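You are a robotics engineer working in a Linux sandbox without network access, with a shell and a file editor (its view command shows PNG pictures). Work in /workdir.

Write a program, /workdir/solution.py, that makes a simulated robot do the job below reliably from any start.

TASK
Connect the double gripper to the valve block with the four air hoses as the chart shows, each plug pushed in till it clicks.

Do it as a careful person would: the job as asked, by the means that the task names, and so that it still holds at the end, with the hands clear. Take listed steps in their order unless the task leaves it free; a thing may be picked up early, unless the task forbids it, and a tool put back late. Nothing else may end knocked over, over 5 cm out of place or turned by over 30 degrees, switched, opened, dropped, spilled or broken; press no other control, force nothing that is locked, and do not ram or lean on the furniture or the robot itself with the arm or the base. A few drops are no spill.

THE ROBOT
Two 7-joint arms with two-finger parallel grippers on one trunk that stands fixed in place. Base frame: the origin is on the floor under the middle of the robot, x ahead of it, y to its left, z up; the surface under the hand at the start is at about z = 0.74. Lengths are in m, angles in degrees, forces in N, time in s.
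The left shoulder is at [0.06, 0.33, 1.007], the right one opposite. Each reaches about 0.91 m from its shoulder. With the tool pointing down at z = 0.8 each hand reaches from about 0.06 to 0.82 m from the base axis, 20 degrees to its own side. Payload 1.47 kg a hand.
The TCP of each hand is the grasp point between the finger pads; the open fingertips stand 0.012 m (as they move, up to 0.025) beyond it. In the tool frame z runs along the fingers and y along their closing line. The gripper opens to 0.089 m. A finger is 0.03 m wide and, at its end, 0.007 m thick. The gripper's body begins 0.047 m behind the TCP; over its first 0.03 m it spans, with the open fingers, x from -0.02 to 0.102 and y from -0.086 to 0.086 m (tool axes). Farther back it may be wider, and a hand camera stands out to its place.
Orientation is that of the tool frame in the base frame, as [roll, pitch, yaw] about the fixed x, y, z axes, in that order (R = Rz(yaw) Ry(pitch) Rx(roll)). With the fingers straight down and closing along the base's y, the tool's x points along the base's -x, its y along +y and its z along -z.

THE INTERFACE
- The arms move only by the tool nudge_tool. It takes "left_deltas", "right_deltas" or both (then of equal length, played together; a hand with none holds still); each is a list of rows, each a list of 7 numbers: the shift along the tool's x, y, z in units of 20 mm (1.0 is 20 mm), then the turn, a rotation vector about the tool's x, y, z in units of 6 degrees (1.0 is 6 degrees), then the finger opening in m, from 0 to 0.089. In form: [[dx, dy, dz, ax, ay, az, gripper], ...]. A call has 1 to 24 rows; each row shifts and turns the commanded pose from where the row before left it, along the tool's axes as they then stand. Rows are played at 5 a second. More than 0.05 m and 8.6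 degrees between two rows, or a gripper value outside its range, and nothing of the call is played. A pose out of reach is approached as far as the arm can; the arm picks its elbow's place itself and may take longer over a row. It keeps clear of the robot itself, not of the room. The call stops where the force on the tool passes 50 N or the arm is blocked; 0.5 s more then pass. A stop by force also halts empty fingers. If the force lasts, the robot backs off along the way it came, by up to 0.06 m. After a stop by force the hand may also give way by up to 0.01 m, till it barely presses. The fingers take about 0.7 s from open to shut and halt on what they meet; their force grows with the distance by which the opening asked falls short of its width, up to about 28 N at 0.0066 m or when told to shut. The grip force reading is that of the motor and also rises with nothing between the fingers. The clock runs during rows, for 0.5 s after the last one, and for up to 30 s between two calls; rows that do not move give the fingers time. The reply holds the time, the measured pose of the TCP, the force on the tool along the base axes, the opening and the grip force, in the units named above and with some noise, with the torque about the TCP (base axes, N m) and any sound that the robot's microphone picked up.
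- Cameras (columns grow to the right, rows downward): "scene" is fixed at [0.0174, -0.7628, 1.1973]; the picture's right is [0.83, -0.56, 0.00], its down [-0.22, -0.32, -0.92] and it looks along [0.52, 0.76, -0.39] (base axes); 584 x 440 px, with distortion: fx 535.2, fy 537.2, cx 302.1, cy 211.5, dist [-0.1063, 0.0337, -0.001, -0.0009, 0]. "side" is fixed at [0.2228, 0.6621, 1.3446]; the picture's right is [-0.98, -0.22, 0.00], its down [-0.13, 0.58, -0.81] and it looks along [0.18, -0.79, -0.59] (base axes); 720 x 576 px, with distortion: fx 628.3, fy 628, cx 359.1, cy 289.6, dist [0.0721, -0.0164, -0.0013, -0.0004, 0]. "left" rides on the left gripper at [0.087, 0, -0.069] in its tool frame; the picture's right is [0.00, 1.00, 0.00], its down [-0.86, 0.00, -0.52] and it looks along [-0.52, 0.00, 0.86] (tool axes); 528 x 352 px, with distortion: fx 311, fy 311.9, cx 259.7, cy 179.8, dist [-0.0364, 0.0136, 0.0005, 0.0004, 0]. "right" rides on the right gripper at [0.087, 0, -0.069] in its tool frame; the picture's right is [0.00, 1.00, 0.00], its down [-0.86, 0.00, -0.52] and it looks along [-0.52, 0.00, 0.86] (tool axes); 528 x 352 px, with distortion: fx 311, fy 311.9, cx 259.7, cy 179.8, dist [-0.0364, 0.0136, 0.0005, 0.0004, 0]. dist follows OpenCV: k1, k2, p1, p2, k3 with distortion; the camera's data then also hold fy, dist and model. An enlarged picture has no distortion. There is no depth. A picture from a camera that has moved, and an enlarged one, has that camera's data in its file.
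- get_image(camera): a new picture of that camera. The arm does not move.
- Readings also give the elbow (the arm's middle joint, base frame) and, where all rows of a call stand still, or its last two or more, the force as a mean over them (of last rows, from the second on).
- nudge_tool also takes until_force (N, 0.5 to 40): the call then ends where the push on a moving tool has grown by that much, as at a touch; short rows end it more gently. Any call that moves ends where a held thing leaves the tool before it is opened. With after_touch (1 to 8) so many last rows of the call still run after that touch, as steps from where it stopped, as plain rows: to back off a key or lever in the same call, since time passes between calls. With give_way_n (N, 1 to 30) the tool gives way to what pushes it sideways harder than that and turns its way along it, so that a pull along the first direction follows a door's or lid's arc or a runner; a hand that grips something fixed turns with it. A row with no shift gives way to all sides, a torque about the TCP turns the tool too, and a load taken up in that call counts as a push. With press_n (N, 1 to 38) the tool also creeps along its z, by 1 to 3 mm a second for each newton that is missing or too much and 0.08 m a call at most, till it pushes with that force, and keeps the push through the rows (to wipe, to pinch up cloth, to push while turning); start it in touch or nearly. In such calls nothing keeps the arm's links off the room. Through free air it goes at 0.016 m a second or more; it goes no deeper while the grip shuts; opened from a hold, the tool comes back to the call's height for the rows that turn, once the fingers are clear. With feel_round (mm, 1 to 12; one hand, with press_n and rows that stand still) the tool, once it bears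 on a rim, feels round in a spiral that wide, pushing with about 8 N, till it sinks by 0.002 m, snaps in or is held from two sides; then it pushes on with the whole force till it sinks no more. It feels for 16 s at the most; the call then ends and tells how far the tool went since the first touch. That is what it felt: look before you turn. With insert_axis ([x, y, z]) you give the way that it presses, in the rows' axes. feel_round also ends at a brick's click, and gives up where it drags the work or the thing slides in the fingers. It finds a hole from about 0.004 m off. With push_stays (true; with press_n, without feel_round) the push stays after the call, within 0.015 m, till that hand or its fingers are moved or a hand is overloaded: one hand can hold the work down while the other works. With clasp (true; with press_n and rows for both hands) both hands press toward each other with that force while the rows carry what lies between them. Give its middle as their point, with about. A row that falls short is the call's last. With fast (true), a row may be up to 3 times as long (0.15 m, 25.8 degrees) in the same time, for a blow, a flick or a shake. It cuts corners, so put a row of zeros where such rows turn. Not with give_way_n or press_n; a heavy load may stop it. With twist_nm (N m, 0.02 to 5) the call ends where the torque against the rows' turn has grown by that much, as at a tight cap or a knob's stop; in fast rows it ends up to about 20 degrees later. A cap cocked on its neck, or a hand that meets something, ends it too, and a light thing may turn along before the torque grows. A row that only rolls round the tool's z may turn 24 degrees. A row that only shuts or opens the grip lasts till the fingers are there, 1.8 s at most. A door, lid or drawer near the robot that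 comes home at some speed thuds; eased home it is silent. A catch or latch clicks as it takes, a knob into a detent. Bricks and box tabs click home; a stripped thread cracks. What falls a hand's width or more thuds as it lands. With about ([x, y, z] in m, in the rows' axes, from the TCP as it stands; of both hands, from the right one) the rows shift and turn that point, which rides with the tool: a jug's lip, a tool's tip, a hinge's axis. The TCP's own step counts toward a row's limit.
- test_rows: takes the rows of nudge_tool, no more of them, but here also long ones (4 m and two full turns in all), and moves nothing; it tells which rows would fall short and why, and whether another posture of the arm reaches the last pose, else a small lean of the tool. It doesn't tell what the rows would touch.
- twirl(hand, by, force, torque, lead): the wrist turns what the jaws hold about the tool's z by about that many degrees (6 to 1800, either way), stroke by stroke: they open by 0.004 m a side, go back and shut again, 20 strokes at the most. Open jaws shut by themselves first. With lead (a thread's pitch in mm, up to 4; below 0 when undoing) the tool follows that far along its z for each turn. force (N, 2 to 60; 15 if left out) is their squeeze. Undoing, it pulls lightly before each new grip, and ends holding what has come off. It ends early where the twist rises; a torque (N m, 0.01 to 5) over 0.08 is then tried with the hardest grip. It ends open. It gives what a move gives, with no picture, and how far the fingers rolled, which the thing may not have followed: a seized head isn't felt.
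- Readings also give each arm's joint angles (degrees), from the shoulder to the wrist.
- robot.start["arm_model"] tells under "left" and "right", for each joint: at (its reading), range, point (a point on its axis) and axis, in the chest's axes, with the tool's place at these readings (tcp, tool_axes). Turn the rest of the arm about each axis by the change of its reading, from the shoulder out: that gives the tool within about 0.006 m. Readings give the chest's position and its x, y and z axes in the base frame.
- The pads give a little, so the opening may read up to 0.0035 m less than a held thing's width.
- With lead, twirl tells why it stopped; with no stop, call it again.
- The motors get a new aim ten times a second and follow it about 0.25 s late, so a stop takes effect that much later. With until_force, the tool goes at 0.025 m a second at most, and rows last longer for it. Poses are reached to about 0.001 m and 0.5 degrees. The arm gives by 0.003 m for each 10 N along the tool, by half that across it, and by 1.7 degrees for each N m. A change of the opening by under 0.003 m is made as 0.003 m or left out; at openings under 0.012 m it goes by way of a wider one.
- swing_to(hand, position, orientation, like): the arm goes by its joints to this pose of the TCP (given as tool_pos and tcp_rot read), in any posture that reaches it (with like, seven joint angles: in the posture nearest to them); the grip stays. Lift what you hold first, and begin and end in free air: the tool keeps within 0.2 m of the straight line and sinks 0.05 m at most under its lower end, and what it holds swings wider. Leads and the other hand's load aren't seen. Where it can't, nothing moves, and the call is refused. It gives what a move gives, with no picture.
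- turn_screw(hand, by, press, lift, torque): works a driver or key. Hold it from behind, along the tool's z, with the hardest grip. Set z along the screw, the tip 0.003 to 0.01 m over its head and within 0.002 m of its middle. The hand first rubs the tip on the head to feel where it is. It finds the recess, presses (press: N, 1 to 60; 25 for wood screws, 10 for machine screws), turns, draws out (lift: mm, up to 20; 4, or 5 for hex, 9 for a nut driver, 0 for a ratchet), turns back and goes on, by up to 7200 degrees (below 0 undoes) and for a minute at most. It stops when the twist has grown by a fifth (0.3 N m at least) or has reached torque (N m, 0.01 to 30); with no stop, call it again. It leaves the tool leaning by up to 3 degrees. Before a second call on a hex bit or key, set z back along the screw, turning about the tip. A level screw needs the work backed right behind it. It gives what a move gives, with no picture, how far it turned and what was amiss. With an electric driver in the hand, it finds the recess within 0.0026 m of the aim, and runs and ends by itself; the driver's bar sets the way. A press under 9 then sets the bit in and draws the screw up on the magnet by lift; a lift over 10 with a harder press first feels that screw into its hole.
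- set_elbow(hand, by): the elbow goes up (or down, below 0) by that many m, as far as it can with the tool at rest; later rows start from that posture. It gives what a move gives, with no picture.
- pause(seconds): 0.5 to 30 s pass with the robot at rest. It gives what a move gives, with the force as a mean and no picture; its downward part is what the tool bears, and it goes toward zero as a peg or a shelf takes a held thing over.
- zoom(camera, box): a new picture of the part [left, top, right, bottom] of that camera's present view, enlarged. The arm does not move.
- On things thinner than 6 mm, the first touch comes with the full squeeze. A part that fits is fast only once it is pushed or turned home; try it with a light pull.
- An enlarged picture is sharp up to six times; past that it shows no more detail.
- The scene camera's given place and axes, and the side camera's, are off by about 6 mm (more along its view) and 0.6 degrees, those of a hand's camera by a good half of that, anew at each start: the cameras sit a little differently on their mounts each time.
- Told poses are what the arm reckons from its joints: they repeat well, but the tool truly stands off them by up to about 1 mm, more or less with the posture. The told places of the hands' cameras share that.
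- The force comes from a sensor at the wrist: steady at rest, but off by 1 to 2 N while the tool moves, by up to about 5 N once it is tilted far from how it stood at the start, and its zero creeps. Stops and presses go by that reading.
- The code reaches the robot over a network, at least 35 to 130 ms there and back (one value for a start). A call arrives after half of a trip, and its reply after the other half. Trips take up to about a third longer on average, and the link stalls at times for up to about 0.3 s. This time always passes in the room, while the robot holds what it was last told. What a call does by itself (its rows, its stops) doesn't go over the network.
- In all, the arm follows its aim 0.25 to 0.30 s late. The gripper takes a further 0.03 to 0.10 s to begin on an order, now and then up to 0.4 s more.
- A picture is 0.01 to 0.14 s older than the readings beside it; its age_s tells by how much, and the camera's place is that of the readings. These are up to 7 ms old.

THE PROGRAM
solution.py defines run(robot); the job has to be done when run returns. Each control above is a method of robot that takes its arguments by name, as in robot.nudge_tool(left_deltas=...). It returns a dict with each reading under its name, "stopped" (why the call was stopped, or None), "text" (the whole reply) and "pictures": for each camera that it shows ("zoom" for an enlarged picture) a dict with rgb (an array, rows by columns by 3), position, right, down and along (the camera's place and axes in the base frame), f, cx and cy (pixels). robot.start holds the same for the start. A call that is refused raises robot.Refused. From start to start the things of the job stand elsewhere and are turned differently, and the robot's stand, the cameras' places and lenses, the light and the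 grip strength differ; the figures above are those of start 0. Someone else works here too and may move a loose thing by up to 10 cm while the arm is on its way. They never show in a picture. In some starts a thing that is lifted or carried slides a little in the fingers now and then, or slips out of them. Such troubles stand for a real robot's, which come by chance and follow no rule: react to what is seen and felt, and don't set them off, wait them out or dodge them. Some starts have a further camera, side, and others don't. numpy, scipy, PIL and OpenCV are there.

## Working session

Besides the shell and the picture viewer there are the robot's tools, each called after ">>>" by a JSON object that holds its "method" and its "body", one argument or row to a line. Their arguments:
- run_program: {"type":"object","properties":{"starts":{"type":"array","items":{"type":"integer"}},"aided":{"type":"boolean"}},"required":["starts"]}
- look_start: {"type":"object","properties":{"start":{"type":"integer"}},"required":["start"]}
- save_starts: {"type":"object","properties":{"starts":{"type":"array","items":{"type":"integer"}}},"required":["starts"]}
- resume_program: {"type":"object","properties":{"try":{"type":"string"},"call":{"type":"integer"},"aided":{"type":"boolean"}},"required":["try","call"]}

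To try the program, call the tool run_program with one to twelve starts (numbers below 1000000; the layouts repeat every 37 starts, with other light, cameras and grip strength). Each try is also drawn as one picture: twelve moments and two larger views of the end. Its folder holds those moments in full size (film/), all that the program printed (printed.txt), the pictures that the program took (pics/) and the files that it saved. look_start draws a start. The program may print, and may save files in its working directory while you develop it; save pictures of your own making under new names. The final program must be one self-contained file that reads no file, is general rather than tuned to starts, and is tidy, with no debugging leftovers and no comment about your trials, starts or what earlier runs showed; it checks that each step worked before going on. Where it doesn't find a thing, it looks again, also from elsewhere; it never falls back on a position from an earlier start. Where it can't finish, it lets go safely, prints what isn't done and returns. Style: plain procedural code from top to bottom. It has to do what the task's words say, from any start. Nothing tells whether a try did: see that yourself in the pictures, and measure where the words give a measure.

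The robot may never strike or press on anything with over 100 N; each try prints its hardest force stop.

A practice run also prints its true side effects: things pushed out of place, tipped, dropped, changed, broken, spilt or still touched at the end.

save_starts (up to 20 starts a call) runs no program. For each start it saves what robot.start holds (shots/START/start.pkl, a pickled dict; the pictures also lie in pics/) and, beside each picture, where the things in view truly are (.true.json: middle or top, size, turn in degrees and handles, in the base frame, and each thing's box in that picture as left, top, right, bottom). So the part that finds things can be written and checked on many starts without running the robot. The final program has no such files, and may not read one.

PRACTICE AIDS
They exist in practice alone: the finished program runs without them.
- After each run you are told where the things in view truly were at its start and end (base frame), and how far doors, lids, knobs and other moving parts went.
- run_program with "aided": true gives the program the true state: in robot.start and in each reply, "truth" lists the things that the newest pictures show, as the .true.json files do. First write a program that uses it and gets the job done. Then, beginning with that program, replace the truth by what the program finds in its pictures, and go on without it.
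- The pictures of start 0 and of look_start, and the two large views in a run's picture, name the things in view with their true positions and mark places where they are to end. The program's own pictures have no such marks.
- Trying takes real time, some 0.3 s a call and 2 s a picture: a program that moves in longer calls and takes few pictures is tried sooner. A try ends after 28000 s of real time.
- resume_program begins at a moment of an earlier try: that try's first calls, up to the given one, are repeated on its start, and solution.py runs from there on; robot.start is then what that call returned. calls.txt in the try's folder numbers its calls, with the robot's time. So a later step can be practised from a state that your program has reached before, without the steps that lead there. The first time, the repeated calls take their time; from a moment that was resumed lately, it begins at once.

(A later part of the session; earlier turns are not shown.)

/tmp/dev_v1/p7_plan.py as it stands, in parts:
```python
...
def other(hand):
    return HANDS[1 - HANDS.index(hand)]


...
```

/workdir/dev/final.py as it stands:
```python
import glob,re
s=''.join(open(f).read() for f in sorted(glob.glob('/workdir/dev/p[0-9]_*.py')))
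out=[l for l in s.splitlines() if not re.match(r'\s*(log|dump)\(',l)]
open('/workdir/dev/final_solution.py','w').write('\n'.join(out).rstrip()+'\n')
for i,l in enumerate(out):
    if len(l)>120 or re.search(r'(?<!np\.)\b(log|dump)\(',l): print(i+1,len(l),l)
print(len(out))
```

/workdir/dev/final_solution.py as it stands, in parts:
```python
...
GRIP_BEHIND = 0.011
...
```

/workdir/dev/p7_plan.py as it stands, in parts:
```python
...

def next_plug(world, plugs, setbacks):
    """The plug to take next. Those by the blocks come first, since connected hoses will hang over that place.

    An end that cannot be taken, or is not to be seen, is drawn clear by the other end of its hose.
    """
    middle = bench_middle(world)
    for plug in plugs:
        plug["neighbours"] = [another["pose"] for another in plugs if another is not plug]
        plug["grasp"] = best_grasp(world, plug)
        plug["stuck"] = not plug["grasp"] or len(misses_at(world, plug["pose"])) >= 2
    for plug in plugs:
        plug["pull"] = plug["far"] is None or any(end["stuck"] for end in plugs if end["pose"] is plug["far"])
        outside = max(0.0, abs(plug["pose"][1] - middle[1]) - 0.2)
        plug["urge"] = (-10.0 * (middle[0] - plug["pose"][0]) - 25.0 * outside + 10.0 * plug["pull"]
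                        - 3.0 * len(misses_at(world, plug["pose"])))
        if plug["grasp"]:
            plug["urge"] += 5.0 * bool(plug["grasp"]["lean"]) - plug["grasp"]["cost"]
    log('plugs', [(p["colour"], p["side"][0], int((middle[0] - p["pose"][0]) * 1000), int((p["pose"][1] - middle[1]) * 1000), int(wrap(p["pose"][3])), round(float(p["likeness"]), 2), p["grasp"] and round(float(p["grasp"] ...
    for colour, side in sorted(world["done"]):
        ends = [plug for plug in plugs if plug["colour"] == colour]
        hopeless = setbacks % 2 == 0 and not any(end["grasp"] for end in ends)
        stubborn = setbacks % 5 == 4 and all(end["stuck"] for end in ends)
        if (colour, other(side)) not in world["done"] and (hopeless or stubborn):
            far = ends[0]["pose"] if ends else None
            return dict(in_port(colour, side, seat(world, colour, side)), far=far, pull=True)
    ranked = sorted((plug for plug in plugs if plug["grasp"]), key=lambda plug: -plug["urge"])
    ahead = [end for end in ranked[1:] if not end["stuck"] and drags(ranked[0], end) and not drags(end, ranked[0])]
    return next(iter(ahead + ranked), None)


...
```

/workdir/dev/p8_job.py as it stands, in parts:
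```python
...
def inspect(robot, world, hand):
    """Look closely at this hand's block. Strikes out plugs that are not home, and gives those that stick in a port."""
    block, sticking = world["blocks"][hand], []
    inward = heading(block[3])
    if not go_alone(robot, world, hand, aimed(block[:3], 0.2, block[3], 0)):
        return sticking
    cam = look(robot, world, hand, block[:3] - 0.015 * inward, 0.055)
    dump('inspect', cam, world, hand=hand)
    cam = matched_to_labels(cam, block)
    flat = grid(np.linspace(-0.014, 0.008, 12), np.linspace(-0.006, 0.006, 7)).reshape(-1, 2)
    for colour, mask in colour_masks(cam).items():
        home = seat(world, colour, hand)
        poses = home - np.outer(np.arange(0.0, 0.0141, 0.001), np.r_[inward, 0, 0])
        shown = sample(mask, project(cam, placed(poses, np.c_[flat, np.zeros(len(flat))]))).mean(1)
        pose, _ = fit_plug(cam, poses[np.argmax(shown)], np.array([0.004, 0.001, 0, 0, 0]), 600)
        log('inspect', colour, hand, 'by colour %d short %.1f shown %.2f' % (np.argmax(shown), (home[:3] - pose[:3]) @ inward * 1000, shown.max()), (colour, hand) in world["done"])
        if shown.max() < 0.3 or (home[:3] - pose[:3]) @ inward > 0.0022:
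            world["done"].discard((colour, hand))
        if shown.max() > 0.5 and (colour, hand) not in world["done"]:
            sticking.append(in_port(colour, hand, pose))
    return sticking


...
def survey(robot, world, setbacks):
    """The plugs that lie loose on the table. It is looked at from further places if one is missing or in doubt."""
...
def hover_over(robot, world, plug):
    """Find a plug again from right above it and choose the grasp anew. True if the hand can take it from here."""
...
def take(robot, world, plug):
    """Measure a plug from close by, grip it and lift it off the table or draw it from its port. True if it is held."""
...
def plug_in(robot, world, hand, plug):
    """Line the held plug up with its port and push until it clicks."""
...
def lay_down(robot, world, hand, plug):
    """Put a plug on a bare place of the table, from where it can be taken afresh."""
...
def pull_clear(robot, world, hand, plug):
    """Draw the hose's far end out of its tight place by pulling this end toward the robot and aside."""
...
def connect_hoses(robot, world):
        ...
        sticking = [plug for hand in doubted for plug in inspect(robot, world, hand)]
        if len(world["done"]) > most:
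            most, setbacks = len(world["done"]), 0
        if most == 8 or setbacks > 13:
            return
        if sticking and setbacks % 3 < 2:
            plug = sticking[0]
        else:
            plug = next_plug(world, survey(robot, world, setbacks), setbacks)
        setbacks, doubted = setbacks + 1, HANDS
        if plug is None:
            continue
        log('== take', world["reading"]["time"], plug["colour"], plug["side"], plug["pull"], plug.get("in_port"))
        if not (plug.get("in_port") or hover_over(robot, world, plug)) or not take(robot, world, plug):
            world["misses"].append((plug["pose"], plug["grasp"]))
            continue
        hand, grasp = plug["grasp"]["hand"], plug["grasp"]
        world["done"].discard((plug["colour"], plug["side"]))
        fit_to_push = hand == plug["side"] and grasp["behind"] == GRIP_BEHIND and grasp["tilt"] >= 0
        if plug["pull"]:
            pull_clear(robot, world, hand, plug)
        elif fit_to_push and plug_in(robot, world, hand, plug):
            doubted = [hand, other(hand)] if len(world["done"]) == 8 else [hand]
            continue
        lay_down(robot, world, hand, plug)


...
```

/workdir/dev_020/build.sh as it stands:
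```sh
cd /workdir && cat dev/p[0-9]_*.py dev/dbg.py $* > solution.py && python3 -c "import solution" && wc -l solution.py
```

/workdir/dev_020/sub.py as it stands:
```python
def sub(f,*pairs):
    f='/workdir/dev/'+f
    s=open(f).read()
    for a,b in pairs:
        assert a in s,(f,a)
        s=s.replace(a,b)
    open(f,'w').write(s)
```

View /workdir/v.png

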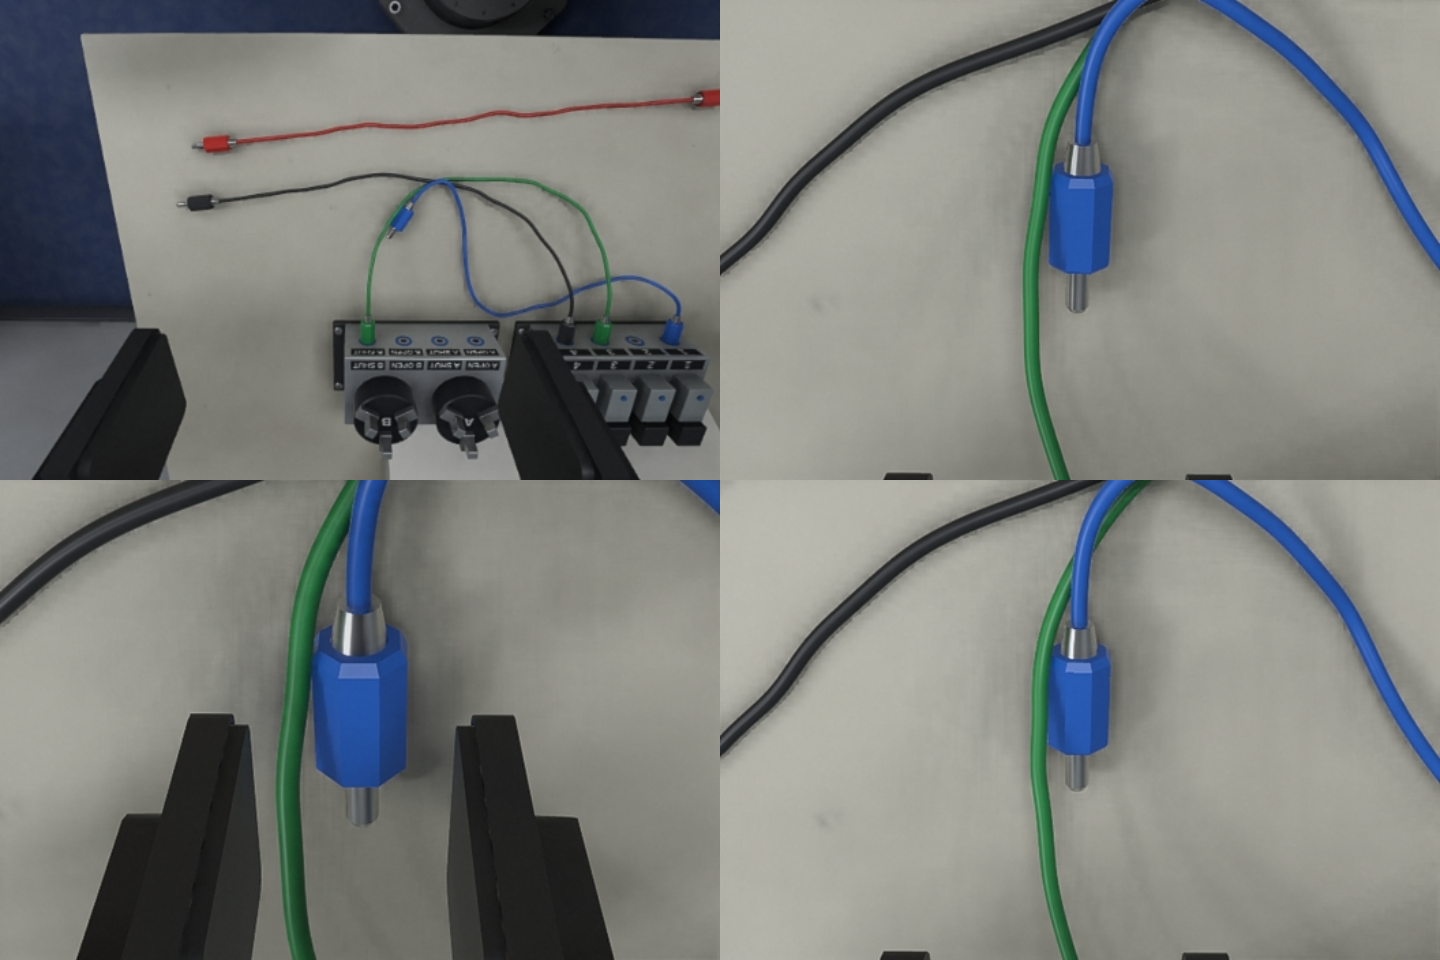

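```bash
cd /workdir && python3 - <<'E'
exec(open('dev/sub.py').read())
sub('p7_plan.py',
('def next_plug(world, plugs, setbacks):','def next_plug(world, plugs, sticking, setbacks):'),
('''        if (colour, other(side)) not in world["done"] and (hopeless or stubborn):
''','''        loose = (colour, other(side)) not in world["done"] and all(plug["colour"] != colour for plug in sticking)
        if loose and (hopeless or stubborn):
'''))
sub('p8_job.py',
('next_plug(world, survey(robot, world, setbacks), setbacks)','next_plug(world, survey(robot, world, setbacks), sticking, setbacks)'),
('@ inward > 0.0022:','@ inward > 0.002:'),
('''        if not (plug.get("in_port") or hover_over(robot, world, plug)) or not take(robot, world, plug):
            world["misses"].append((plug["pose"], plug["grasp"]))
            continue
        hand, grasp = plug["grasp"]["hand"], plug["grasp"]
        world["done"].discard((plug["colour"], plug["side"]))
        fit_to_push = hand == plug["side"] and grasp["behind"] == GRIP_BEHIND and grasp["tilt"] >= 0
        if plug["pull"]:
            pull_clear(robot, world, hand, plug)
        elif fit_to_push and plug_in(robot, world, hand, plug):
            doubted = [hand, other(hand)] if len(world["done"]) == 8 else [hand]
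            continue
        lay_down(robot, world, hand, plug)
''','''        if (plug.get("in_port") or hover_over(robot, world, plug)) and take(robot, world, plug):
            hand, grasp = plug["grasp"]["hand"], plug["grasp"]
            world["done"].discard((plug["colour"], plug["side"]))
            fit_to_push = hand == plug["side"] and grasp["behind"] == GRIP_BEHIND and grasp["tilt"] >= 0
            if plug["pull"]:
                pull_clear(robot, world, hand, plug)
            elif fit_to_push and plug_in(robot, world, hand, plug):
                doubted = [hand, other(hand)] if len(world["done"]) == 8 else [hand]
                continue
            lay_down(robot, world, hand, plug)
        world["misses"].append((plug["pose"], plug["grasp"]))
'''))
E
sh dev/build.sh; python3 dev/final.py; cat dev/t14.py; python3 -c "
import random
random.seed(5)
used=set()
for lay in [25,25,25,3,7,11,14,18,21,29,33,36]:
    print(37*random.randint(15000,26000)+lay,end=', ')
"
```

```text
1142 solution.py
1097
import sys,pickle,glob,re;sys.path.insert(0,'/workdir')
from solution import *
flat = grid(np.linspace(-0.014, 0.008, 12), np.linspace(-0.006, 0.006, 7)).reshape(-1, 2)
R={}
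for run in sorted(glob.glob('runs/020*')+glob.glob('runs/019*')+glob.glob('runs/017*')):
  for f in sorted(glob.glob(run+'/*inspect.pkl'))[:(7 if '23335' in run else 30)]:
    d=pickle.load(open(f,'rb'));cam=d['cam'];cam['rgb']=cam['rgb'].astype(np.float32);h=d['hand'];b=d['blocks'][h];inward=heading(b[3])
    cam=matched_to_labels(cam,b)
    for colour, mask in colour_masks(cam).items():
        home = seat(d, colour, h)
        poses = home - np.outer(np.arange(0.0, 0.0141, 0.001), np.r_[inward, 0, 0])
        shown = sample(mask, project(cam, placed(poses, np.c_[flat, np.zeros(len(flat))]))).mean(1)
        R.setdefault((colour,(colour,h) in d['done']),[]).append((round(float(shown.max()),2),f[5:]))
for k in sorted(R):
    v=sorted(R[k],reverse=not k[1]);print(k,len(v),v[:3])
932610, 709870, 772363, 950237, 876315, 572586, 837250, 705978, 948405, 586442, 650086, 623634, 
```

>>> {"method": "run_program", "body": {
  "starts": [932610,709870,772363,950237,876315,572586,837250,705978,948405,586442,650086,623634]
}}

```text
start 932610: the program ran to its end; ended at 564 s after 304 calls; force stops 0; side effects: none; picture: runs/024_start932610/film.png
truly, at the start (base frame, m): blue air hose middle [0.527, -0.135, 0.744]; blue hose plug middle [0.483, 0.11, 0.748], turned -164.0 degrees; blue hose plug middle [0.546, -0.385, 0.748], turned -174.0 degrees; red air hose middle [0.308, -0.178, 0.743]; red hose plug middle [0.283, 0.072, 0.748], turned -174.0 degrees; red hose plug middle [0.333, -0.428, 0.748], turned -174.0 degrees; green air hose middle [0.505, 0.025, 0.743]; green hose plug middle [0.566, 0.268, 0.748], turned 166.0 degrees; green hose plug middle [0.44, -0.217, 0.748], turned 165.0 degrees; black air hose middle [0.38, -0.205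, 0.743]; black hose plug middle [0.365, 0.046, 0.748], turned -177.0 degrees; black hose plug middle [0.395, -0.455, 0.748], turned -177.0 degrees; hose chart middle [0.761, -0.029, 0.873], turned -88.0 degrees
truly, at the end (base frame, m): blue air hose middle [0.426, -0.086, 0.762]; blue hose plug middle [0.531, 0.07, 0.785], turned 90.0 degrees; blue hose plug middle [0.531, -0.23, 0.785], turned -90.0 degrees; red air hose middle [0.409, -0.08, 0.761]; red hose plug middle [0.531, 0.03, 0.785], turned 90.0 degrees; red hose plug middle [0.531, -0.15, 0.785], turned -90.0 degrees; green air hose middle [0.424, -0.12, 0.761]; green hose plug middle [0.531, -0.01, 0.785], turned 90.0 degrees; green hose plug middle [0.531, -0.27, 0.785], turned -90.0 degrees; black air hose middle [0.406, -0.137, 0.761]; black hose plug middle [0.531, -0.05, 0.785], turned 90.0 degrees; black hose plug middle [0.531, -0.19, 0.785], turned -90.0 degrees; steel pulley middle [0.42, 0.435, 0.749], turned -90.0 degrees; brown sample box lid flap middle [0.44, 0.525, 0.741], turned to 0.0 degrees (shut 90.0, open 0.0); brown sample box right lid wing middle [0.344, 0.613, 0.741], turned to 0.0 degrees (shut 90.0, open 0.0); blue spacer middle [0.51, 0.435, 0.749], turned -90.0 degrees
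truly, parts that move: brown sample box lid flap turns from 90 (shut) to 0 (open) degrees: 0 at the start, 0 to 0 on the way, 0 at the end; brown sample box right lid wing turns from 90 (shut) to 0 (open) degrees: 0 at the start, 0 to 0 on the way, 0 at the end
All four hoses are connected.

start 709870: the program ran to its end; ended at 516 s after 278 calls; force stops 0; side effects: none; picture: runs/024_start709870/film.png
truly, at the start (base frame, m): blue air hose middle [0.527, -0.135, 0.744]; blue hose plug middle [0.483, 0.11, 0.748], turned -164.0 degrees; blue hose plug middle [0.546, -0.385, 0.748], turned -174.0 degrees; red air hose middle [0.308, -0.178, 0.743]; red hose plug middle [0.283, 0.072, 0.748], turned -174.0 degrees; red hose plug middle [0.333, -0.428, 0.748], turned -174.0 degrees; green air hose middle [0.505, 0.025, 0.743]; green hose plug middle [0.566, 0.268, 0.748], turned 166.0 degrees; green hose plug middle [0.44, -0.217, 0.748], turned 165.0 degrees; black air hose middle [0.38, -0.205, 0.743]; black hose plug middle [0.365, 0.046, 0.748], turned -177.0 degrees; black hose plug middle [0.395, -0.455, 0.748], turned -177.0 degrees
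truly, at the end (base frame, m): blue air hose middle [0.424, -0.078, 0.76]; blue hose plug middle [0.531, 0.07, 0.785], turned 90.0 degrees; blue hose plug middle [0.531, -0.23, 0.785], turned -90.0 degrees; red air hose middle [0.406, -0.057, 0.761]; red hose plug middle [0.531, 0.03, 0.785], turned 90.0 degrees; red hose plug middle [0.531, -0.15, 0.785], turned -90.0 degrees; green air hose middle [0.418, -0.131, 0.759]; green hose plug middle [0.531, -0.01, 0.785], turned 90.0 degrees; green hose plug middle [0.531, -0.27, 0.785], turned -90.0 degrees; black air hose middle [0.406, -0.137, 0.76]; black hose plug middle [0.531, -0.05, 0.785], turned 90.0 degrees; black hose plug middle [0.531, -0.19, 0.785], turned -90.0 degrees; steel pulley middle [0.42, 0.435, 0.749], turned -90.0 degrees; brown sample box lid flap middle [0.44, 0.525, 0.741], turned to 0.0 degrees (shut 90.0, open 0.0); brown sample box right lid wing middle [0.344, 0.613, 0.741], turned to 0.0 degrees (shut 90.0, open 0.0); blue spacer middle [0.51, 0.435, 0.749], turned -90.0 degrees
truly, parts that move: brown sample box lid flap turns from 90 (shut) to 0 (open) degrees: 0 at the start, 0 to 0 on the way, 0 at the end; brown sample box right lid wing turns from 90 (shut) to 0 (open) degrees: 0 at the start, 0 to 0 on the way, 0 at the end
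All four hoses are connected.

start 772363: the program ran to its end; ended at 673 s after 364 calls; force stops 0; side effects: none; picture: runs/024_start772363/film.png
truly, at the start (base frame, m): blue air hose middle [0.527, -0.135, 0.744]; blue hose plug middle [0.483, 0.11, 0.748], turned -164.0 degrees; blue hose plug middle [0.546, -0.385, 0.748], turned -174.0 degrees; red air hose middle [0.308, -0.178, 0.743]; red hose plug middle [0.283, 0.072, 0.748], turned -174.0 degrees; red hose plug middle [0.333, -0.428, 0.748], turned -174.0 degrees; green air hose middle [0.505, 0.025, 0.743]; green hose plug middle [0.566, 0.268, 0.748], turned 165.0 degrees; green hose plug middle [0.44, -0.217, 0.748], turned 165.0 degrees; black air hose middle [0.38, -0.205, 0.743]; black hose plug middle [0.365, 0.046, 0.748], turned -177.0 degrees; black hose plug middle [0.395, -0.455, 0.748], turned -177.0 degrees
truly, at the end (base frame, m): blue air hose middle [0.424, -0.084, 0.76]; blue hose plug middle [0.531, 0.07, 0.785], turned 90.0 degrees; blue hose plug middle [0.531, -0.23, 0.785], turned -90.0 degrees; red air hose middle [0.409, -0.082, 0.761]; red hose plug middle [0.531, 0.03, 0.785], turned 90.0 degrees; red hose plug middle [0.531, -0.15, 0.785], turned -90.0 degrees; green air hose middle [0.422, -0.123, 0.761]; green hose plug middle [0.531, -0.01, 0.785], turned 90.0 degrees; green hose plug middle [0.531, -0.27, 0.785], turned -90.0 degrees; black air hose middle [0.408, -0.143, 0.761]; black hose plug middle [0.531, -0.05, 0.785], turned 90.0 degrees; black hose plug middle [0.531, -0.19, 0.785], turned -90.0 degrees; steel pulley middle [0.42, 0.435, 0.749], turned -90.0 degrees; brown sample box lid flap middle [0.44, 0.525, 0.741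], turned to 0.0 degrees (shut 90.0, open 0.0); blue spacer middle [0.51, 0.435, 0.749], turned -90.0 degrees; brown sample box lid middle [0.44, 0.615, 0.741], turned to 0.0 degrees (shut 90.0, open 0.0)
truly, parts that move: brown sample box lid flap turns from 90 (shut) to 0 (open) degrees: 0 at the start, 0 to 0 on the way, 0 at the end; brown sample box lid turns from 90 (shut) to 0 (open) degrees: 0 at the start, 0 to 0 on the way, 0 at the end; brown sample box right lid wing turns from 90 (shut) to 0 (open) degrees: 0 at the start, 0 to 0 on the way, 0 at the end
All four hoses are connected.

start 950237: the program ran to its end; ended at 706 s after 389 calls; force stops 0; side effects: none; picture: runs/024_start950237/film.png
truly, at the start (base frame, m): blue air hose middle [0.345, -0.023, 0.743]; blue hose plug middle [0.293, 0.223, 0.748], turned -168.0 degrees; blue hose plug middle [0.397, -0.268, 0.748], turned -168.0 degrees; red air hose middle [0.344, -0.203, 0.743]; red hose plug middle [0.275, 0.038, 0.748], turned -164.0 degrees; red hose plug middle [0.415, -0.444, 0.748], turned -164.0 degrees; green air hose middle [0.494, -0.026, 0.744]; green hose plug middle [0.538, 0.221, 0.748], turned 170.0 degrees; green hose plug middle [0.449, -0.273, 0.748], turned 169.0 degrees; black air hose middle [0.45, -0.092, 0.743]; black hose plug middle [0.424, 0.157, 0.748], turned -174.0 degrees; black hose plug middle [0.477, -0.342, 0.748], turned -176.0 degrees; hose chart middle [0.761, -0.142, 0.873], turned -93.0 degrees
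truly, at the end (base frame, m): blue air hose middle [0.423, -0.079, 0.76]; blue hose plug middle [0.531, 0.07, 0.785], turned 90.0 degrees; blue hose plug middle [0.531, -0.23, 0.785], turned -90.0 degrees; red air hose middle [0.486, -0.094, 0.769]; red hose plug middle [0.531, 0.03, 0.785], turned 91.0 degrees; red hose plug middle [0.531, -0.15, 0.785], turned -90.0 degrees; green air hose middle [0.426, -0.121, 0.756]; green hose plug middle [0.531, -0.01, 0.785], turned 90.0 degrees; green hose plug middle [0.531, -0.27, 0.785], turned -90.0 degrees; black air hose middle [0.453, -0.12, 0.764]; black hose plug middle [0.531, -0.05, 0.785], turned -90.0 degrees; black hose plug middle [0.531, -0.19, 0.785], turned 105.0 degrees; steel pulley middle [0.42, 0.435, 0.749], turned -90.0 degrees; brown sample box lid flap middle [0.44, 0.525, 0.741], turned to 0.0 degrees (shut 90.0, open 0.0); blue spacer middle [0.51, 0.435, 0.749], turned -90.0 degrees
truly, parts that move: brown sample box lid flap turns from 90 (shut) to 0 (open) degrees: 0 at the start, 0 to 0 on the way, 0 at the end; brown sample box lid turns from 90 (shut) to 0 (open) degrees: 0 at the start, 0 to 0 on the way, 0 at the end
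All four hoses are connected.

start 876315: the program ran to its end; ended at 523 s after 276 calls; force stops 0; side effects: none; picture: runs/024_start876315/film.png
truly, at the start (base frame, m): blue air hose middle [0.43, 0.077, 0.744]; blue hose plug middle [0.492, 0.319, 0.748], turned 172.0 degrees; blue hose plug middle [0.382, -0.168, 0.748], turned 174.0 degrees; red air hose middle [0.386, 0.011, 0.743]; red hose plug middle [0.411, 0.261, 0.748], turned 174.0 degrees; red hose plug middle [0.36, -0.239, 0.748], turned 174.0 degrees; green air hose middle [0.579, -0.072, 0.743]; green hose plug middle [0.566, 0.178, 0.748], turned -177.0 degrees; green hose plug middle [0.592, -0.323, 0.748], turned -177.0 degrees; black air hose middle [0.443, 0.109, 0.743]; black hose plug middle [0.43, 0.36, 0.748], turned -177.0 degrees; black hose plug middle [0.455, -0.142, 0.748], turned -177.0 degrees
truly, at the end (base frame, m): blue air hose middle [0.522, 0.015, 0.762]; blue hose plug middle [0.631, 0.17, 0.785], turned 90.0 degrees; blue hose plug middle [0.631, -0.13, 0.785], turned -90.0 degrees; red air hose middle [0.506, 0.033, 0.762]; red hose plug middle [0.631, 0.13, 0.785], turned 90.0 degrees; red hose plug middle [0.631, -0.05, 0.785], turned -90.0 degrees; green air hose middle [0.517, -0.049, 0.759]; green hose plug middle [0.631, 0.09, 0.785], turned 90.0 degrees; green hose plug middle [0.631, -0.17, 0.785], turned -90.0 degrees; black air hose middle [0.512, 0.015, 0.762]; black hose plug middle [0.631, 0.05, 0.785], turned 90.0 degrees; black hose plug middle [0.631, -0.09, 0.785], turned -90.0 degrees; steel pulley middle [0.52, 0.535, 0.749], turned -90.0 degrees; brown sample box lid flap middle [0.54, 0.625, 0.741], turned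 to 0.0 degrees (shut 90.0, open 0.0); brown sample box right lid wing middle [0.445, 0.712, 0.741], turned to 0.0 degrees (shut 90.0, open 0.0); blue spacer middle [0.61, 0.535, 0.749], turned -90.0 degrees
truly, parts that move: brown sample box lid flap turns from 90 (shut) to 0 (open) degrees: 0 at the start, 0 to 0 on the way, 0 at the end; brown sample box right lid wing turns from 90 (shut) to 0 (open) degrees: 0 at the start, 0 to 0 on the way, 0 at the end
All four hoses are connected.

start 572586: the program ran to its end; ended at 536 s after 278 calls; force stops 0; side effects: none; picture: runs/024_start572586/film.png
truly, at the start (base frame, m): blue air hose middle [0.606, -0.111, 0.743]; blue hose plug middle [0.592, 0.139, 0.748], turned -179.0 degrees; blue hose plug middle [0.609, -0.362, 0.748], turned -178.0 degrees; red air hose middle [0.538, -0.021, 0.743]; red hose plug middle [0.547, 0.23, 0.748], turned 178.0 degrees; red hose plug middle [0.529, -0.272, 0.748], turned 178.0 degrees; green air hose middle [0.593, -0.048, 0.744]; green hose plug middle [0.622, 0.191, 0.748], turned -169.0 degrees; green hose plug middle [0.578, -0.287, 0.748], turned -159.0 degrees; black air hose middle [0.468, -0.231, 0.743]; black hose plug middle [0.44, 0.019, 0.748], turned -174.0 degrees; black hose plug middle [0.496, -0.48, 0.748], turned -174.0 degrees
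truly, at the end (base frame, m): blue air hose middle [0.525, -0.134, 0.757]; blue hose plug middle [0.631, 0.02, 0.785], turned 90.0 degrees; blue hose plug middle [0.631, -0.28, 0.785], turned -90.0 degrees; red air hose middle [0.506, -0.1, 0.761]; red hose plug middle [0.631, -0.02, 0.785], turned 91.0 degrees; red hose plug middle [0.631, -0.2, 0.785], turned -90.0 degrees; green air hose middle [0.522, -0.174, 0.758]; green hose plug middle [0.631, -0.06, 0.785], turned 89.0 degrees; green hose plug middle [0.631, -0.32, 0.785], turned -91.0 degrees; black air hose middle [0.504, -0.168, 0.761]; black hose plug middle [0.631, -0.1, 0.785], turned 90.0 degrees; black hose plug middle [0.631, -0.24, 0.785], turned -90.0 degrees; brown sample box right lid wing middle [0.444, 0.563, 0.741], turned to 0.0 degrees (shut 90.0, open 0.0); steel pulley middle [0.52, 0.385, 0.749], turned -90.0 degrees; brown sample box lid flap middle [0.54, 0.475, 0.741], turned to 0.0 degrees (shut 90.0, open 0.0); brown sample box lid middle [0.54, 0.566, 0.741], turned to 0.0 degrees (shut 90.0, open 0.0)
truly, parts that move: brown sample box right lid wing turns from 90 (shut) to 0 (open) degrees: 0 at the start, 0 to 0 on the way, 0 at the end; brown sample box lid flap turns from 90 (shut) to 0 (open) degrees: 0 at the start, 0 to 0 on the way, 0 at the end; brown sample box lid turns from 90 (shut) to 0 (open) degrees: 0 at the start, 0 to 0 on the way, 0 at the end
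All four hoses are connected.

start 837250: the program ran to its end; ended at 504 s after 283 calls; force stops 0; side effects: none; picture: runs/024_start837250/film.png
truly, at the start (base frame, m): blue air hose middle [0.456, -0.011, 0.743]; blue hose plug middle [0.436, 0.239, 0.748], turned -175.0 degrees; blue hose plug middle [0.477, -0.261, 0.748], turned -175.0 degrees; red air hose middle [0.311, -0.041, 0.744]; red hose plug middle [0.35, 0.206, 0.748], turned 168.0 degrees; red hose plug middle [0.313, -0.29, 0.748], turned -173.0 degrees; green air hose middle [0.499, -0.141, 0.743]; green hose plug middle [0.49, 0.109, 0.748], turned -178.0 degrees; green hose plug middle [0.508, -0.392, 0.748], turned -178.0 degrees; black air hose middle [0.32, -0.111, 0.743]; black hose plug middle [0.36, 0.136, 0.748], turned 170.0 degrees; black hose plug middle [0.262, -0.354, 0.748], turned 168.0 degrees
truly, at the end (base frame, m): blue air hose middle [0.423, -0.081, 0.761]; blue hose plug middle [0.531, 0.07, 0.785], turned 90.0 degrees; blue hose plug middle [0.531, -0.23, 0.785], turned -90.0 degrees; red air hose middle [0.409, -0.082, 0.763]; red hose plug middle [0.531, 0.03, 0.785], turned 90.0 degrees; red hose plug middle [0.531, -0.15, 0.785], turned -90.0 degrees; green air hose middle [0.418, -0.136, 0.758]; green hose plug middle [0.531, -0.01, 0.785], turned 90.0 degrees; green hose plug middle [0.531, -0.27, 0.785], turned -90.0 degrees; black air hose middle [0.407, -0.113, 0.76]; black hose plug middle [0.531, -0.05, 0.785], turned 90.0 degrees; black hose plug middle [0.531, -0.19, 0.785], turned -90.0 degrees; steel pulley middle [0.42, 0.435, 0.749], turned -90.0 degrees; brown sample box lid flap middle [0.44, 0.525, 0.741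], turned to 0.0 degrees (shut 90.0, open 0.0); brown sample box right lid wing middle [0.344, 0.613, 0.741], turned to 0.0 degrees (shut 90.0, open 0.0); blue spacer middle [0.51, 0.435, 0.749], turned -90.0 degrees
truly, parts that move: brown sample box lid flap turns from 90 (shut) to 0 (open) degrees: 0 at the start, 0 to 0 on the way, 0 at the end; brown sample box right lid wing turns from 90 (shut) to 0 (open) degrees: 0 at the start, 0 to 0 on the way, 0 at the end; brown sample box lid turns from 90 (shut) to 0 (open) degrees: 0 at the start, 0 to 0 on the way, 0 at the end
All four hoses are connected.

start 705978: the program ran to its end; ended at 447 s after 249 calls; force stops 0; side effects: none; picture: runs/024_start705978/film.png
truly, at the start (base frame, m): blue air hose middle [0.459, 0.143, 0.743]; blue hose plug middle [0.437, 0.393, 0.748], turned -176.0 degrees; blue hose plug middle [0.495, -0.105, 0.748], turned -168.0 degrees; red air hose middle [0.373, 0.121, 0.743]; red hose plug middle [0.364, 0.372, 0.748], turned -178.0 degrees; red hose plug middle [0.382, -0.13, 0.748], turned -178.0 degrees; green air hose middle [0.52, 0.159, 0.743]; green hose plug middle [0.494, 0.409, 0.748], turned -174.0 degrees; green hose plug middle [0.545, -0.091, 0.748], turned -174.0 degrees; black air hose middle [0.452, 0.012, 0.743]; black hose plug middle [0.412, 0.26, 0.748], turned -171.0 degrees; black hose plug middle [0.492, -0.236, 0.748], turned -171.0 degrees
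truly, at the end (base frame, m): blue air hose middle [0.473, 0.068, 0.76]; blue hose plug middle [0.581, 0.22, 0.785], turned 90.0 degrees; blue hose plug middle [0.581, -0.08, 0.785], turned -90.0 degrees; red air hose middle [0.456, 0.087, 0.761]; red hose plug middle [0.581, 0.18, 0.785], turned 90.0 degrees; red hose plug middle [0.581, 0.0, 0.785], turned -90.0 degrees; green air hose middle [0.473, 0.018, 0.757]; green hose plug middle [0.581, 0.14, 0.785], turned 90.0 degrees; green hose plug middle [0.581, -0.12, 0.785], turned -91.0 degrees; black air hose middle [0.454, 0.022, 0.76]; black hose plug middle [0.581, 0.1, 0.785], turned 90.0 degrees; black hose plug middle [0.581, -0.04, 0.785], turned -90.0 degrees; steel pulley middle [0.47, 0.585, 0.749], turned -90.0 degrees; blue spacer middle [0.56, 0.585, 0.749], turned -90.0 degrees; brown sample box lid flap middle [0.49, 0.675, 0.741], turned to 0.0 degrees (shut 90.0, open 0.0)
truly, parts that move: brown sample box lid flap turns from 90 (shut) to 0 (open) degrees: 0 at the start, 0 to 0 on the way, 0 at the end; brown sample box right lid wing turns from 90 (shut) to 0 (open) degrees: 0 at the start, 0 to 0 on the way, 0 at the end
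All four hoses are connected.

start 948405: the program ran to its end; ended at 512 s after 249 calls; force stops 0; side effects: none; picture: runs/024_start948405/film.png
truly, at the start (base frame, m): blue air hose middle [0.569, 0.169, 0.743]; blue hose plug middle [0.547, 0.419, 0.748], turned -175.0 degrees; blue hose plug middle [0.592, -0.081, 0.748], turned -175.0 degrees; red air hose middle [0.469, -0.018, 0.743]; red hose plug middle [0.411, 0.225, 0.748], turned -173.0 degrees; red hose plug middle [0.515, -0.263, 0.748], turned -170.0 degrees; green air hose middle [0.543, 0.092, 0.743]; green hose plug middle [0.536, 0.343, 0.748], turned -178.0 degrees; green hose plug middle [0.551, -0.159, 0.748], turned -178.0 degrees; black air hose middle [0.446, 0.094, 0.744]; black hose plug middle [0.441, 0.344, 0.748], turned -179.0 degrees; black hose plug middle [0.447, -0.157, 0.748], turned -179.0 degrees
truly, at the end (base frame, m): blue air hose middle [0.524, 0.075, 0.759]; blue hose plug middle [0.631, 0.22, 0.785], turned 90.0 degrees; blue hose plug middle [0.631, -0.08, 0.785], turned -91.0 degrees; red air hose middle [0.51, 0.066, 0.762]; red hose plug middle [0.631, 0.18, 0.785], turned 90.0 degrees; red hose plug middle [0.631, 0.0, 0.785], turned -90.0 degrees; green air hose middle [0.519, 0.024, 0.76]; green hose plug middle [0.631, 0.14, 0.785], turned 90.0 degrees; green hose plug middle [0.631, -0.12, 0.785], turned -90.0 degrees; black air hose middle [0.507, 0.052, 0.761]; black hose plug middle [0.631, 0.1, 0.785], turned 90.0 degrees; black hose plug middle [0.631, -0.04, 0.785], turned -90.0 degrees; steel pulley middle [0.52, 0.585, 0.749], turned -90.0 degrees
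truly, parts that move: brown sample box lid flap turns from 90 (shut) to 0 (open) degrees: 0 at the start, 0 to 0 on the way, 0 at the end; brown sample box lid turns from 90 (shut) to 0 (open) degrees: 0 at the start, 0 to 0 on the way, 0 at the end; brown sample box right lid wing turns from 90 (shut) to 0 (open) degrees: 0 at the start, 0 to 0 on the way, 0 at the end
All four hoses are connected.

start 586442: the program ran to its end; ended at 460 s after 249 calls; force stops 0; side effects: none; picture: runs/024_start586442/film.png
truly, at the start (base frame, m): blue air hose middle [0.48, -0.078, 0.743]; blue hose plug middle [0.425, 0.165, 0.748], turned -175.0 degrees; blue hose plug middle [0.543, -0.32, 0.748], turned -165.0 degrees; red air hose middle [0.378, -0.212, 0.743]; red hose plug middle [0.368, 0.039, 0.748], turned -178.0 degrees; red hose plug middle [0.388, -0.463, 0.748], turned -178.0 degrees; green air hose middle [0.535, -0.156, 0.743]; green hose plug middle [0.55, 0.095, 0.748], turned 177.0 degrees; green hose plug middle [0.521, -0.406, 0.748], turned 177.0 degrees; black air hose middle [0.461, -0.135, 0.744]; black hose plug middle [0.504, 0.111, 0.748], turned 175.0 degrees; black hose plug middle [0.435, -0.383, 0.748], turned 179.0 degrees
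truly, at the end (base frame, m): blue air hose middle [0.476, -0.121, 0.758]; blue hose plug middle [0.581, 0.02, 0.785], turned 90.0 degrees; blue hose plug middle [0.581, -0.28, 0.785], turned -90.0 degrees; red air hose middle [0.458, -0.123, 0.76]; red hose plug middle [0.581, -0.02, 0.785], turned 90.0 degrees; red hose plug middle [0.581, -0.2, 0.785], turned -90.0 degrees; green air hose middle [0.481, -0.162, 0.759]; green hose plug middle [0.581, -0.06, 0.785], turned 90.0 degrees; green hose plug middle [0.581, -0.32, 0.785], turned -90.0 degrees; black air hose middle [0.461, -0.164, 0.762]; black hose plug middle [0.581, -0.1, 0.785], turned 90.0 degrees; black hose plug middle [0.581, -0.24, 0.785], turned -90.0 degrees; brown sample box right lid wing middle [0.394, 0.563, 0.741], turned to 0.0 degrees (shut 90.0, open 0.0); steel pulley middle [0.47, 0.385, 0.749], turned -90.0 degrees; brown sample box lid flap middle [0.49, 0.475, 0.741], turned to 0.0 degrees (shut 90.0, open 0.0); brown sample box lid middle [0.49, 0.566, 0.741], turned to 0.0 degrees (shut 90.0, open 0.0)
truly, parts that move: brown sample box right lid wing turns from 90 (shut) to 0 (open) degrees: 0 at the start, 0 to 0 on the way, 0 at the end; brown sample box lid flap turns from 90 (shut) to 0 (open) degrees: 0 at the start, 0 to 0 on the way, 0 at the end; brown sample box lid turns from 90 (shut) to 0 (open) degrees: 0 at the start, 0 to 0 on the way, 0 at the end
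All four hoses are connected.

start 650086: the program ran to its end; ended at 445 s after 249 calls; force stops 0; side effects: none; picture: runs/024_start650086/film.png
truly, at the start (base frame, m): blue air hose middle [0.397, 0.085, 0.744]; blue hose plug middle [0.347, 0.331, 0.748], turned -171.0 degrees; blue hose plug middle [0.453, -0.159, 0.748], turned -170.0 degrees; red air hose middle [0.249, 0.021, 0.743]; red hose plug middle [0.271, 0.271, 0.748], turned 175.0 degrees; red hose plug middle [0.227, -0.229, 0.748], turned 175.0 degrees; green air hose middle [0.445, 0.016, 0.743]; green hose plug middle [0.5, 0.259, 0.748], turned 166.0 degrees; green hose plug middle [0.393, -0.227, 0.748], turned 179.0 degrees; black air hose middle [0.372, 0.015, 0.744]; black hose plug middle [0.431, 0.258, 0.748], turned 172.0 degrees; black hose plug middle [0.311, -0.228, 0.748], turned 166.0 degrees; steel pulley middle [0.37, 0.535, 0.749], turned -90.0 degrees; blue spacer middle [0.46, 0.535, 0.749], turned -90.0 degrees; hose chart middle [0.748, 0.065, 0.873], turned -85.0 degrees
truly, at the end (base frame, m): blue air hose middle [0.373, 0.019, 0.76]; blue hose plug middle [0.481, 0.17, 0.785], turned 90.0 degrees; blue hose plug middle [0.481, -0.13, 0.785], turned -90.0 degrees; red air hose middle [0.356, 0.027, 0.761]; red hose plug middle [0.481, 0.13, 0.785], turned 90.0 degrees; red hose plug middle [0.481, -0.05, 0.785], turned -90.0 degrees; green air hose middle [0.379, -0.016, 0.76]; green hose plug middle [0.481, 0.09, 0.785], turned 90.0 degrees; green hose plug middle [0.481, -0.17, 0.785], turned -90.0 degrees; black air hose middle [0.354, -0.025, 0.762]; black hose plug middle [0.481, 0.05, 0.785], turned 90.0 degrees; black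 hose plug middle [0.481, -0.09, 0.785], turned -90.0 degrees; steel pulley middle [0.37, 0.535, 0.749], turned -90.0 degrees; blue spacer middle [0.46, 0.535, 0.749], turned -90.0 degrees; brown sample box lid flap middle [0.39, 0.625, 0.741], turned to 0.0 degrees (shut 90.0, open 0.0); brown sample box right lid wing middle [0.294, 0.713, 0.741], turned to 0.0 degrees (shut 90.0, open 0.0)
truly, parts that move: brown sample box lid flap turns from 90 (shut) to 0 (open) degrees: 0 at the start, 0 to 0 on the way, 0 at the end; brown sample box right lid wing turns from 90 (shut) to 0 (open) degrees: 0 at the start, 0 to 0 on the way, 0 at the end
All four hoses are connected.

start 623634: the program ran to its end; ended at 644 s after 306 calls; force stops 0; side effects: none; picture: runs/024_start623634/film.png
truly, at the start (base frame, m): blue air hose middle [0.557, -0.183, 0.743]; blue hose plug middle [0.519, 0.065, 0.748], turned -169.0 degrees; blue hose plug middle [0.592, -0.432, 0.748], turned -172.0 degrees; red air hose middle [0.427, -0.024, 0.743]; red hose plug middle [0.417, 0.227, 0.748], turned -178.0 degrees; red hose plug middle [0.438, -0.275, 0.748], turned -178.0 degrees; green air hose middle [0.527, -0.118, 0.743]; green hose plug middle [0.528, 0.132, 0.748], turned -178.0 degrees; green hose plug middle [0.532, -0.368, 0.748], turned -174.0 degrees; black air hose middle [0.515, -0.09, 0.744]; black hose plug middle [0.467, 0.157, 0.748], turned -167.0 degrees; black hose plug middle [0.547, -0.338, 0.748], turned -178.0 degrees
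truly, at the end (base frame, m): blue air hose middle [0.524, -0.085, 0.76]; blue hose plug middle [0.631, 0.07, 0.785], turned 90.0 degrees; blue hose plug middle [0.631, -0.23, 0.785], turned -90.0 degrees; red air hose middle [0.506, -0.057, 0.761]; red hose plug middle [0.631, 0.03, 0.785], turned 90.0 degrees; red hose plug middle [0.631, -0.15, 0.785], turned -90.0 degrees; green air hose middle [0.523, -0.117, 0.761]; green hose plug middle [0.631, -0.01, 0.785], turned 90.0 degrees; green hose plug middle [0.631, -0.27, 0.785], turned -90.0 degrees; black air hose middle [0.504, -0.126, 0.762]; black hose plug middle [0.631, -0.05, 0.785], turned 90.0 degrees; black hose plug middle [0.631, -0.19, 0.785], turned -90.0 degrees; steel pulley middle [0.52, 0.435, 0.749], turned -90.0 degrees; brown sample box lid flap middle [0.54, 0.525, 0.741], turned to 0.0 degrees (shut 90.0, open 0.0); blue spacer middle [0.61, 0.435, 0.749], turned -90.0 degrees
truly, parts that move: brown sample box lid flap turns from 90 (shut) to 0 (open) degrees: 0 at the start, 0 to 0 on the way, 0 at the end; brown sample box lid turns from 90 (shut) to 0 (open) degrees: 0 at the start, 0 to 0 on the way, 0 at the end; brown sample box back wall turns from 90 (shut) to 0 (open) degrees: -0 at the start, -0 to -0 on the way, -0 at the end
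All four hoses are connected.
```

```bash
cd /workdir && python3 dev/sum.py 024; grep -H "^inspect" runs/024*/log.txt | grep True | awk '$8>0.95 || $8<-1' | cut -c6-
```

```text
024_start572586  greR:l8,OK blaL:OK!move None {'left': array([-0.0001,  0.0, redR:OK greL:sh,held(2,-5,1),OK bluL:OK bluR:t-12,lay bluR:held(0,0,-9),OK redL:OK blaR:OK | 475.3 All four hoses are connected.
024_start586442  bluR:l15,held(1,-5,1),OK greL:l-8,OK redL:OK blaL:OK greR:held(1,-1,8),OK blaR:unseen,OK redR:OK bluL:OK | 406.2 All four hoses are connected.
024_start623634  bluL:sh,OK greL:OK greR:b-6,lay redR:OK blaL(pull):lay blaR:OK greR:OK bluR:OK blaL:OK redL:OK | 581.8 All four hoses are connected.
024_start650086  bluR:l15,OK redL:l8,OK greL:l-8,OK blaR:OK redR:l-15,held(1,-5,1),OK greR:OK blaL:OK bluL:OK | 389.1 All four hoses are connected.
024_start705978  greR:l15,held(2,-5,1),OK blaL:OK bluR:OK redR:OK greL:OK bluL:OK blaR:OK redL:OK | 387.4 All four hoses are connected.
024_start709870  bluL:l-8,OK bluR:t-12,b3,lay blaL:OK greR:sh,held(2,-5,1),OK greL:l-15,OK bluR:OK redL:OK redR:OK blaR:OK | 456.9 All four hoses are connected.
024_start772363  bluL:l-8,OK bluR:l8,b-6,lay bluR:OK blaL:OK greR:t12,grip20, greR:l8,grip21, greL(pull):lay greR:l8,OK redL:OK greL:OK redR:OK blaR:OK | 615.1 All four hoses are connected.
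024_start837250  bluR:l8,OK greL:l-15,OK blaR:l-8,OK redR:OK greR:OK bluL:OK blaL:sh,held(3,-5,1),OK redL:OK | 448.1 All four hoses are connected.
024_start876315  greL:OK blaR:OK redR:OK bluR:OK bluL:OK greR:OK redL:b19,lay redL:OK blaL:OK | 461.6 All four hoses are connected.
024_start932610  bluL:l-8,OK bluR:l8,b-6,lay bluR:OK blaL:OK redL:held(4,-5,3),OK greR:t12, greR:OK greL:l-8,OK redR:OK blaR:OK | 506.2 All four hoses are connected.
024_start948405  bluR:l15,OK greR:OK blaR:OK redL:OK greL:sh,held(-1,-5,1),OK bluL:OK redR:OK blaL:OK | 448.7 All four hoses are connected.
024_start950237  bluR:OK blaR:held(4,0,8),lay greR:OK greL:l-8,held(-0,-1,13),lay blaR:held(-3,2,-20),lay blaR:sh,held(-10,1,-27),lay greL:OK blaL:OK redL:OK blaR:sh,held(5,-10,1),OK bluL:OK redR:OK | 649.1 All four hoses are connected.
024_start572586/log.txt:inspect green right by colour 0 short 1.0 shown 1.00 True
024_start705978/log.txt:inspect green right by colour 0 short 1.4 shown 1.00 True
024_start705978/log.txt:inspect green right by colour 0 short 1.4 shown 1.00 True
024_start705978/log.txt:inspect green right by colour 0 short 1.1 shown 1.00 True
024_start772363/log.txt:inspect blue right by colour 0 short 1.1 shown 1.00 True
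024_start772363/log.txt:inspect blue right by colour 0 short 1.2 shown 1.00 True
024_start772363/log.txt:inspect blue right by colour 0 short 1.1 shown 1.00 True
024_start948405/log.txt:inspect blue right by colour 0 short -1.9 shown 0.98 True
024_start948405/log.txt:inspect blue right by colour 0 short -2.1 shown 0.97 True
024_start948405/log.txt:inspect blue right by colour 0 short -1.8 shown 0.98 True
024_start950237/log.txt:inspect blue right by colour 0 short -1.9 shown 0.98 True
```

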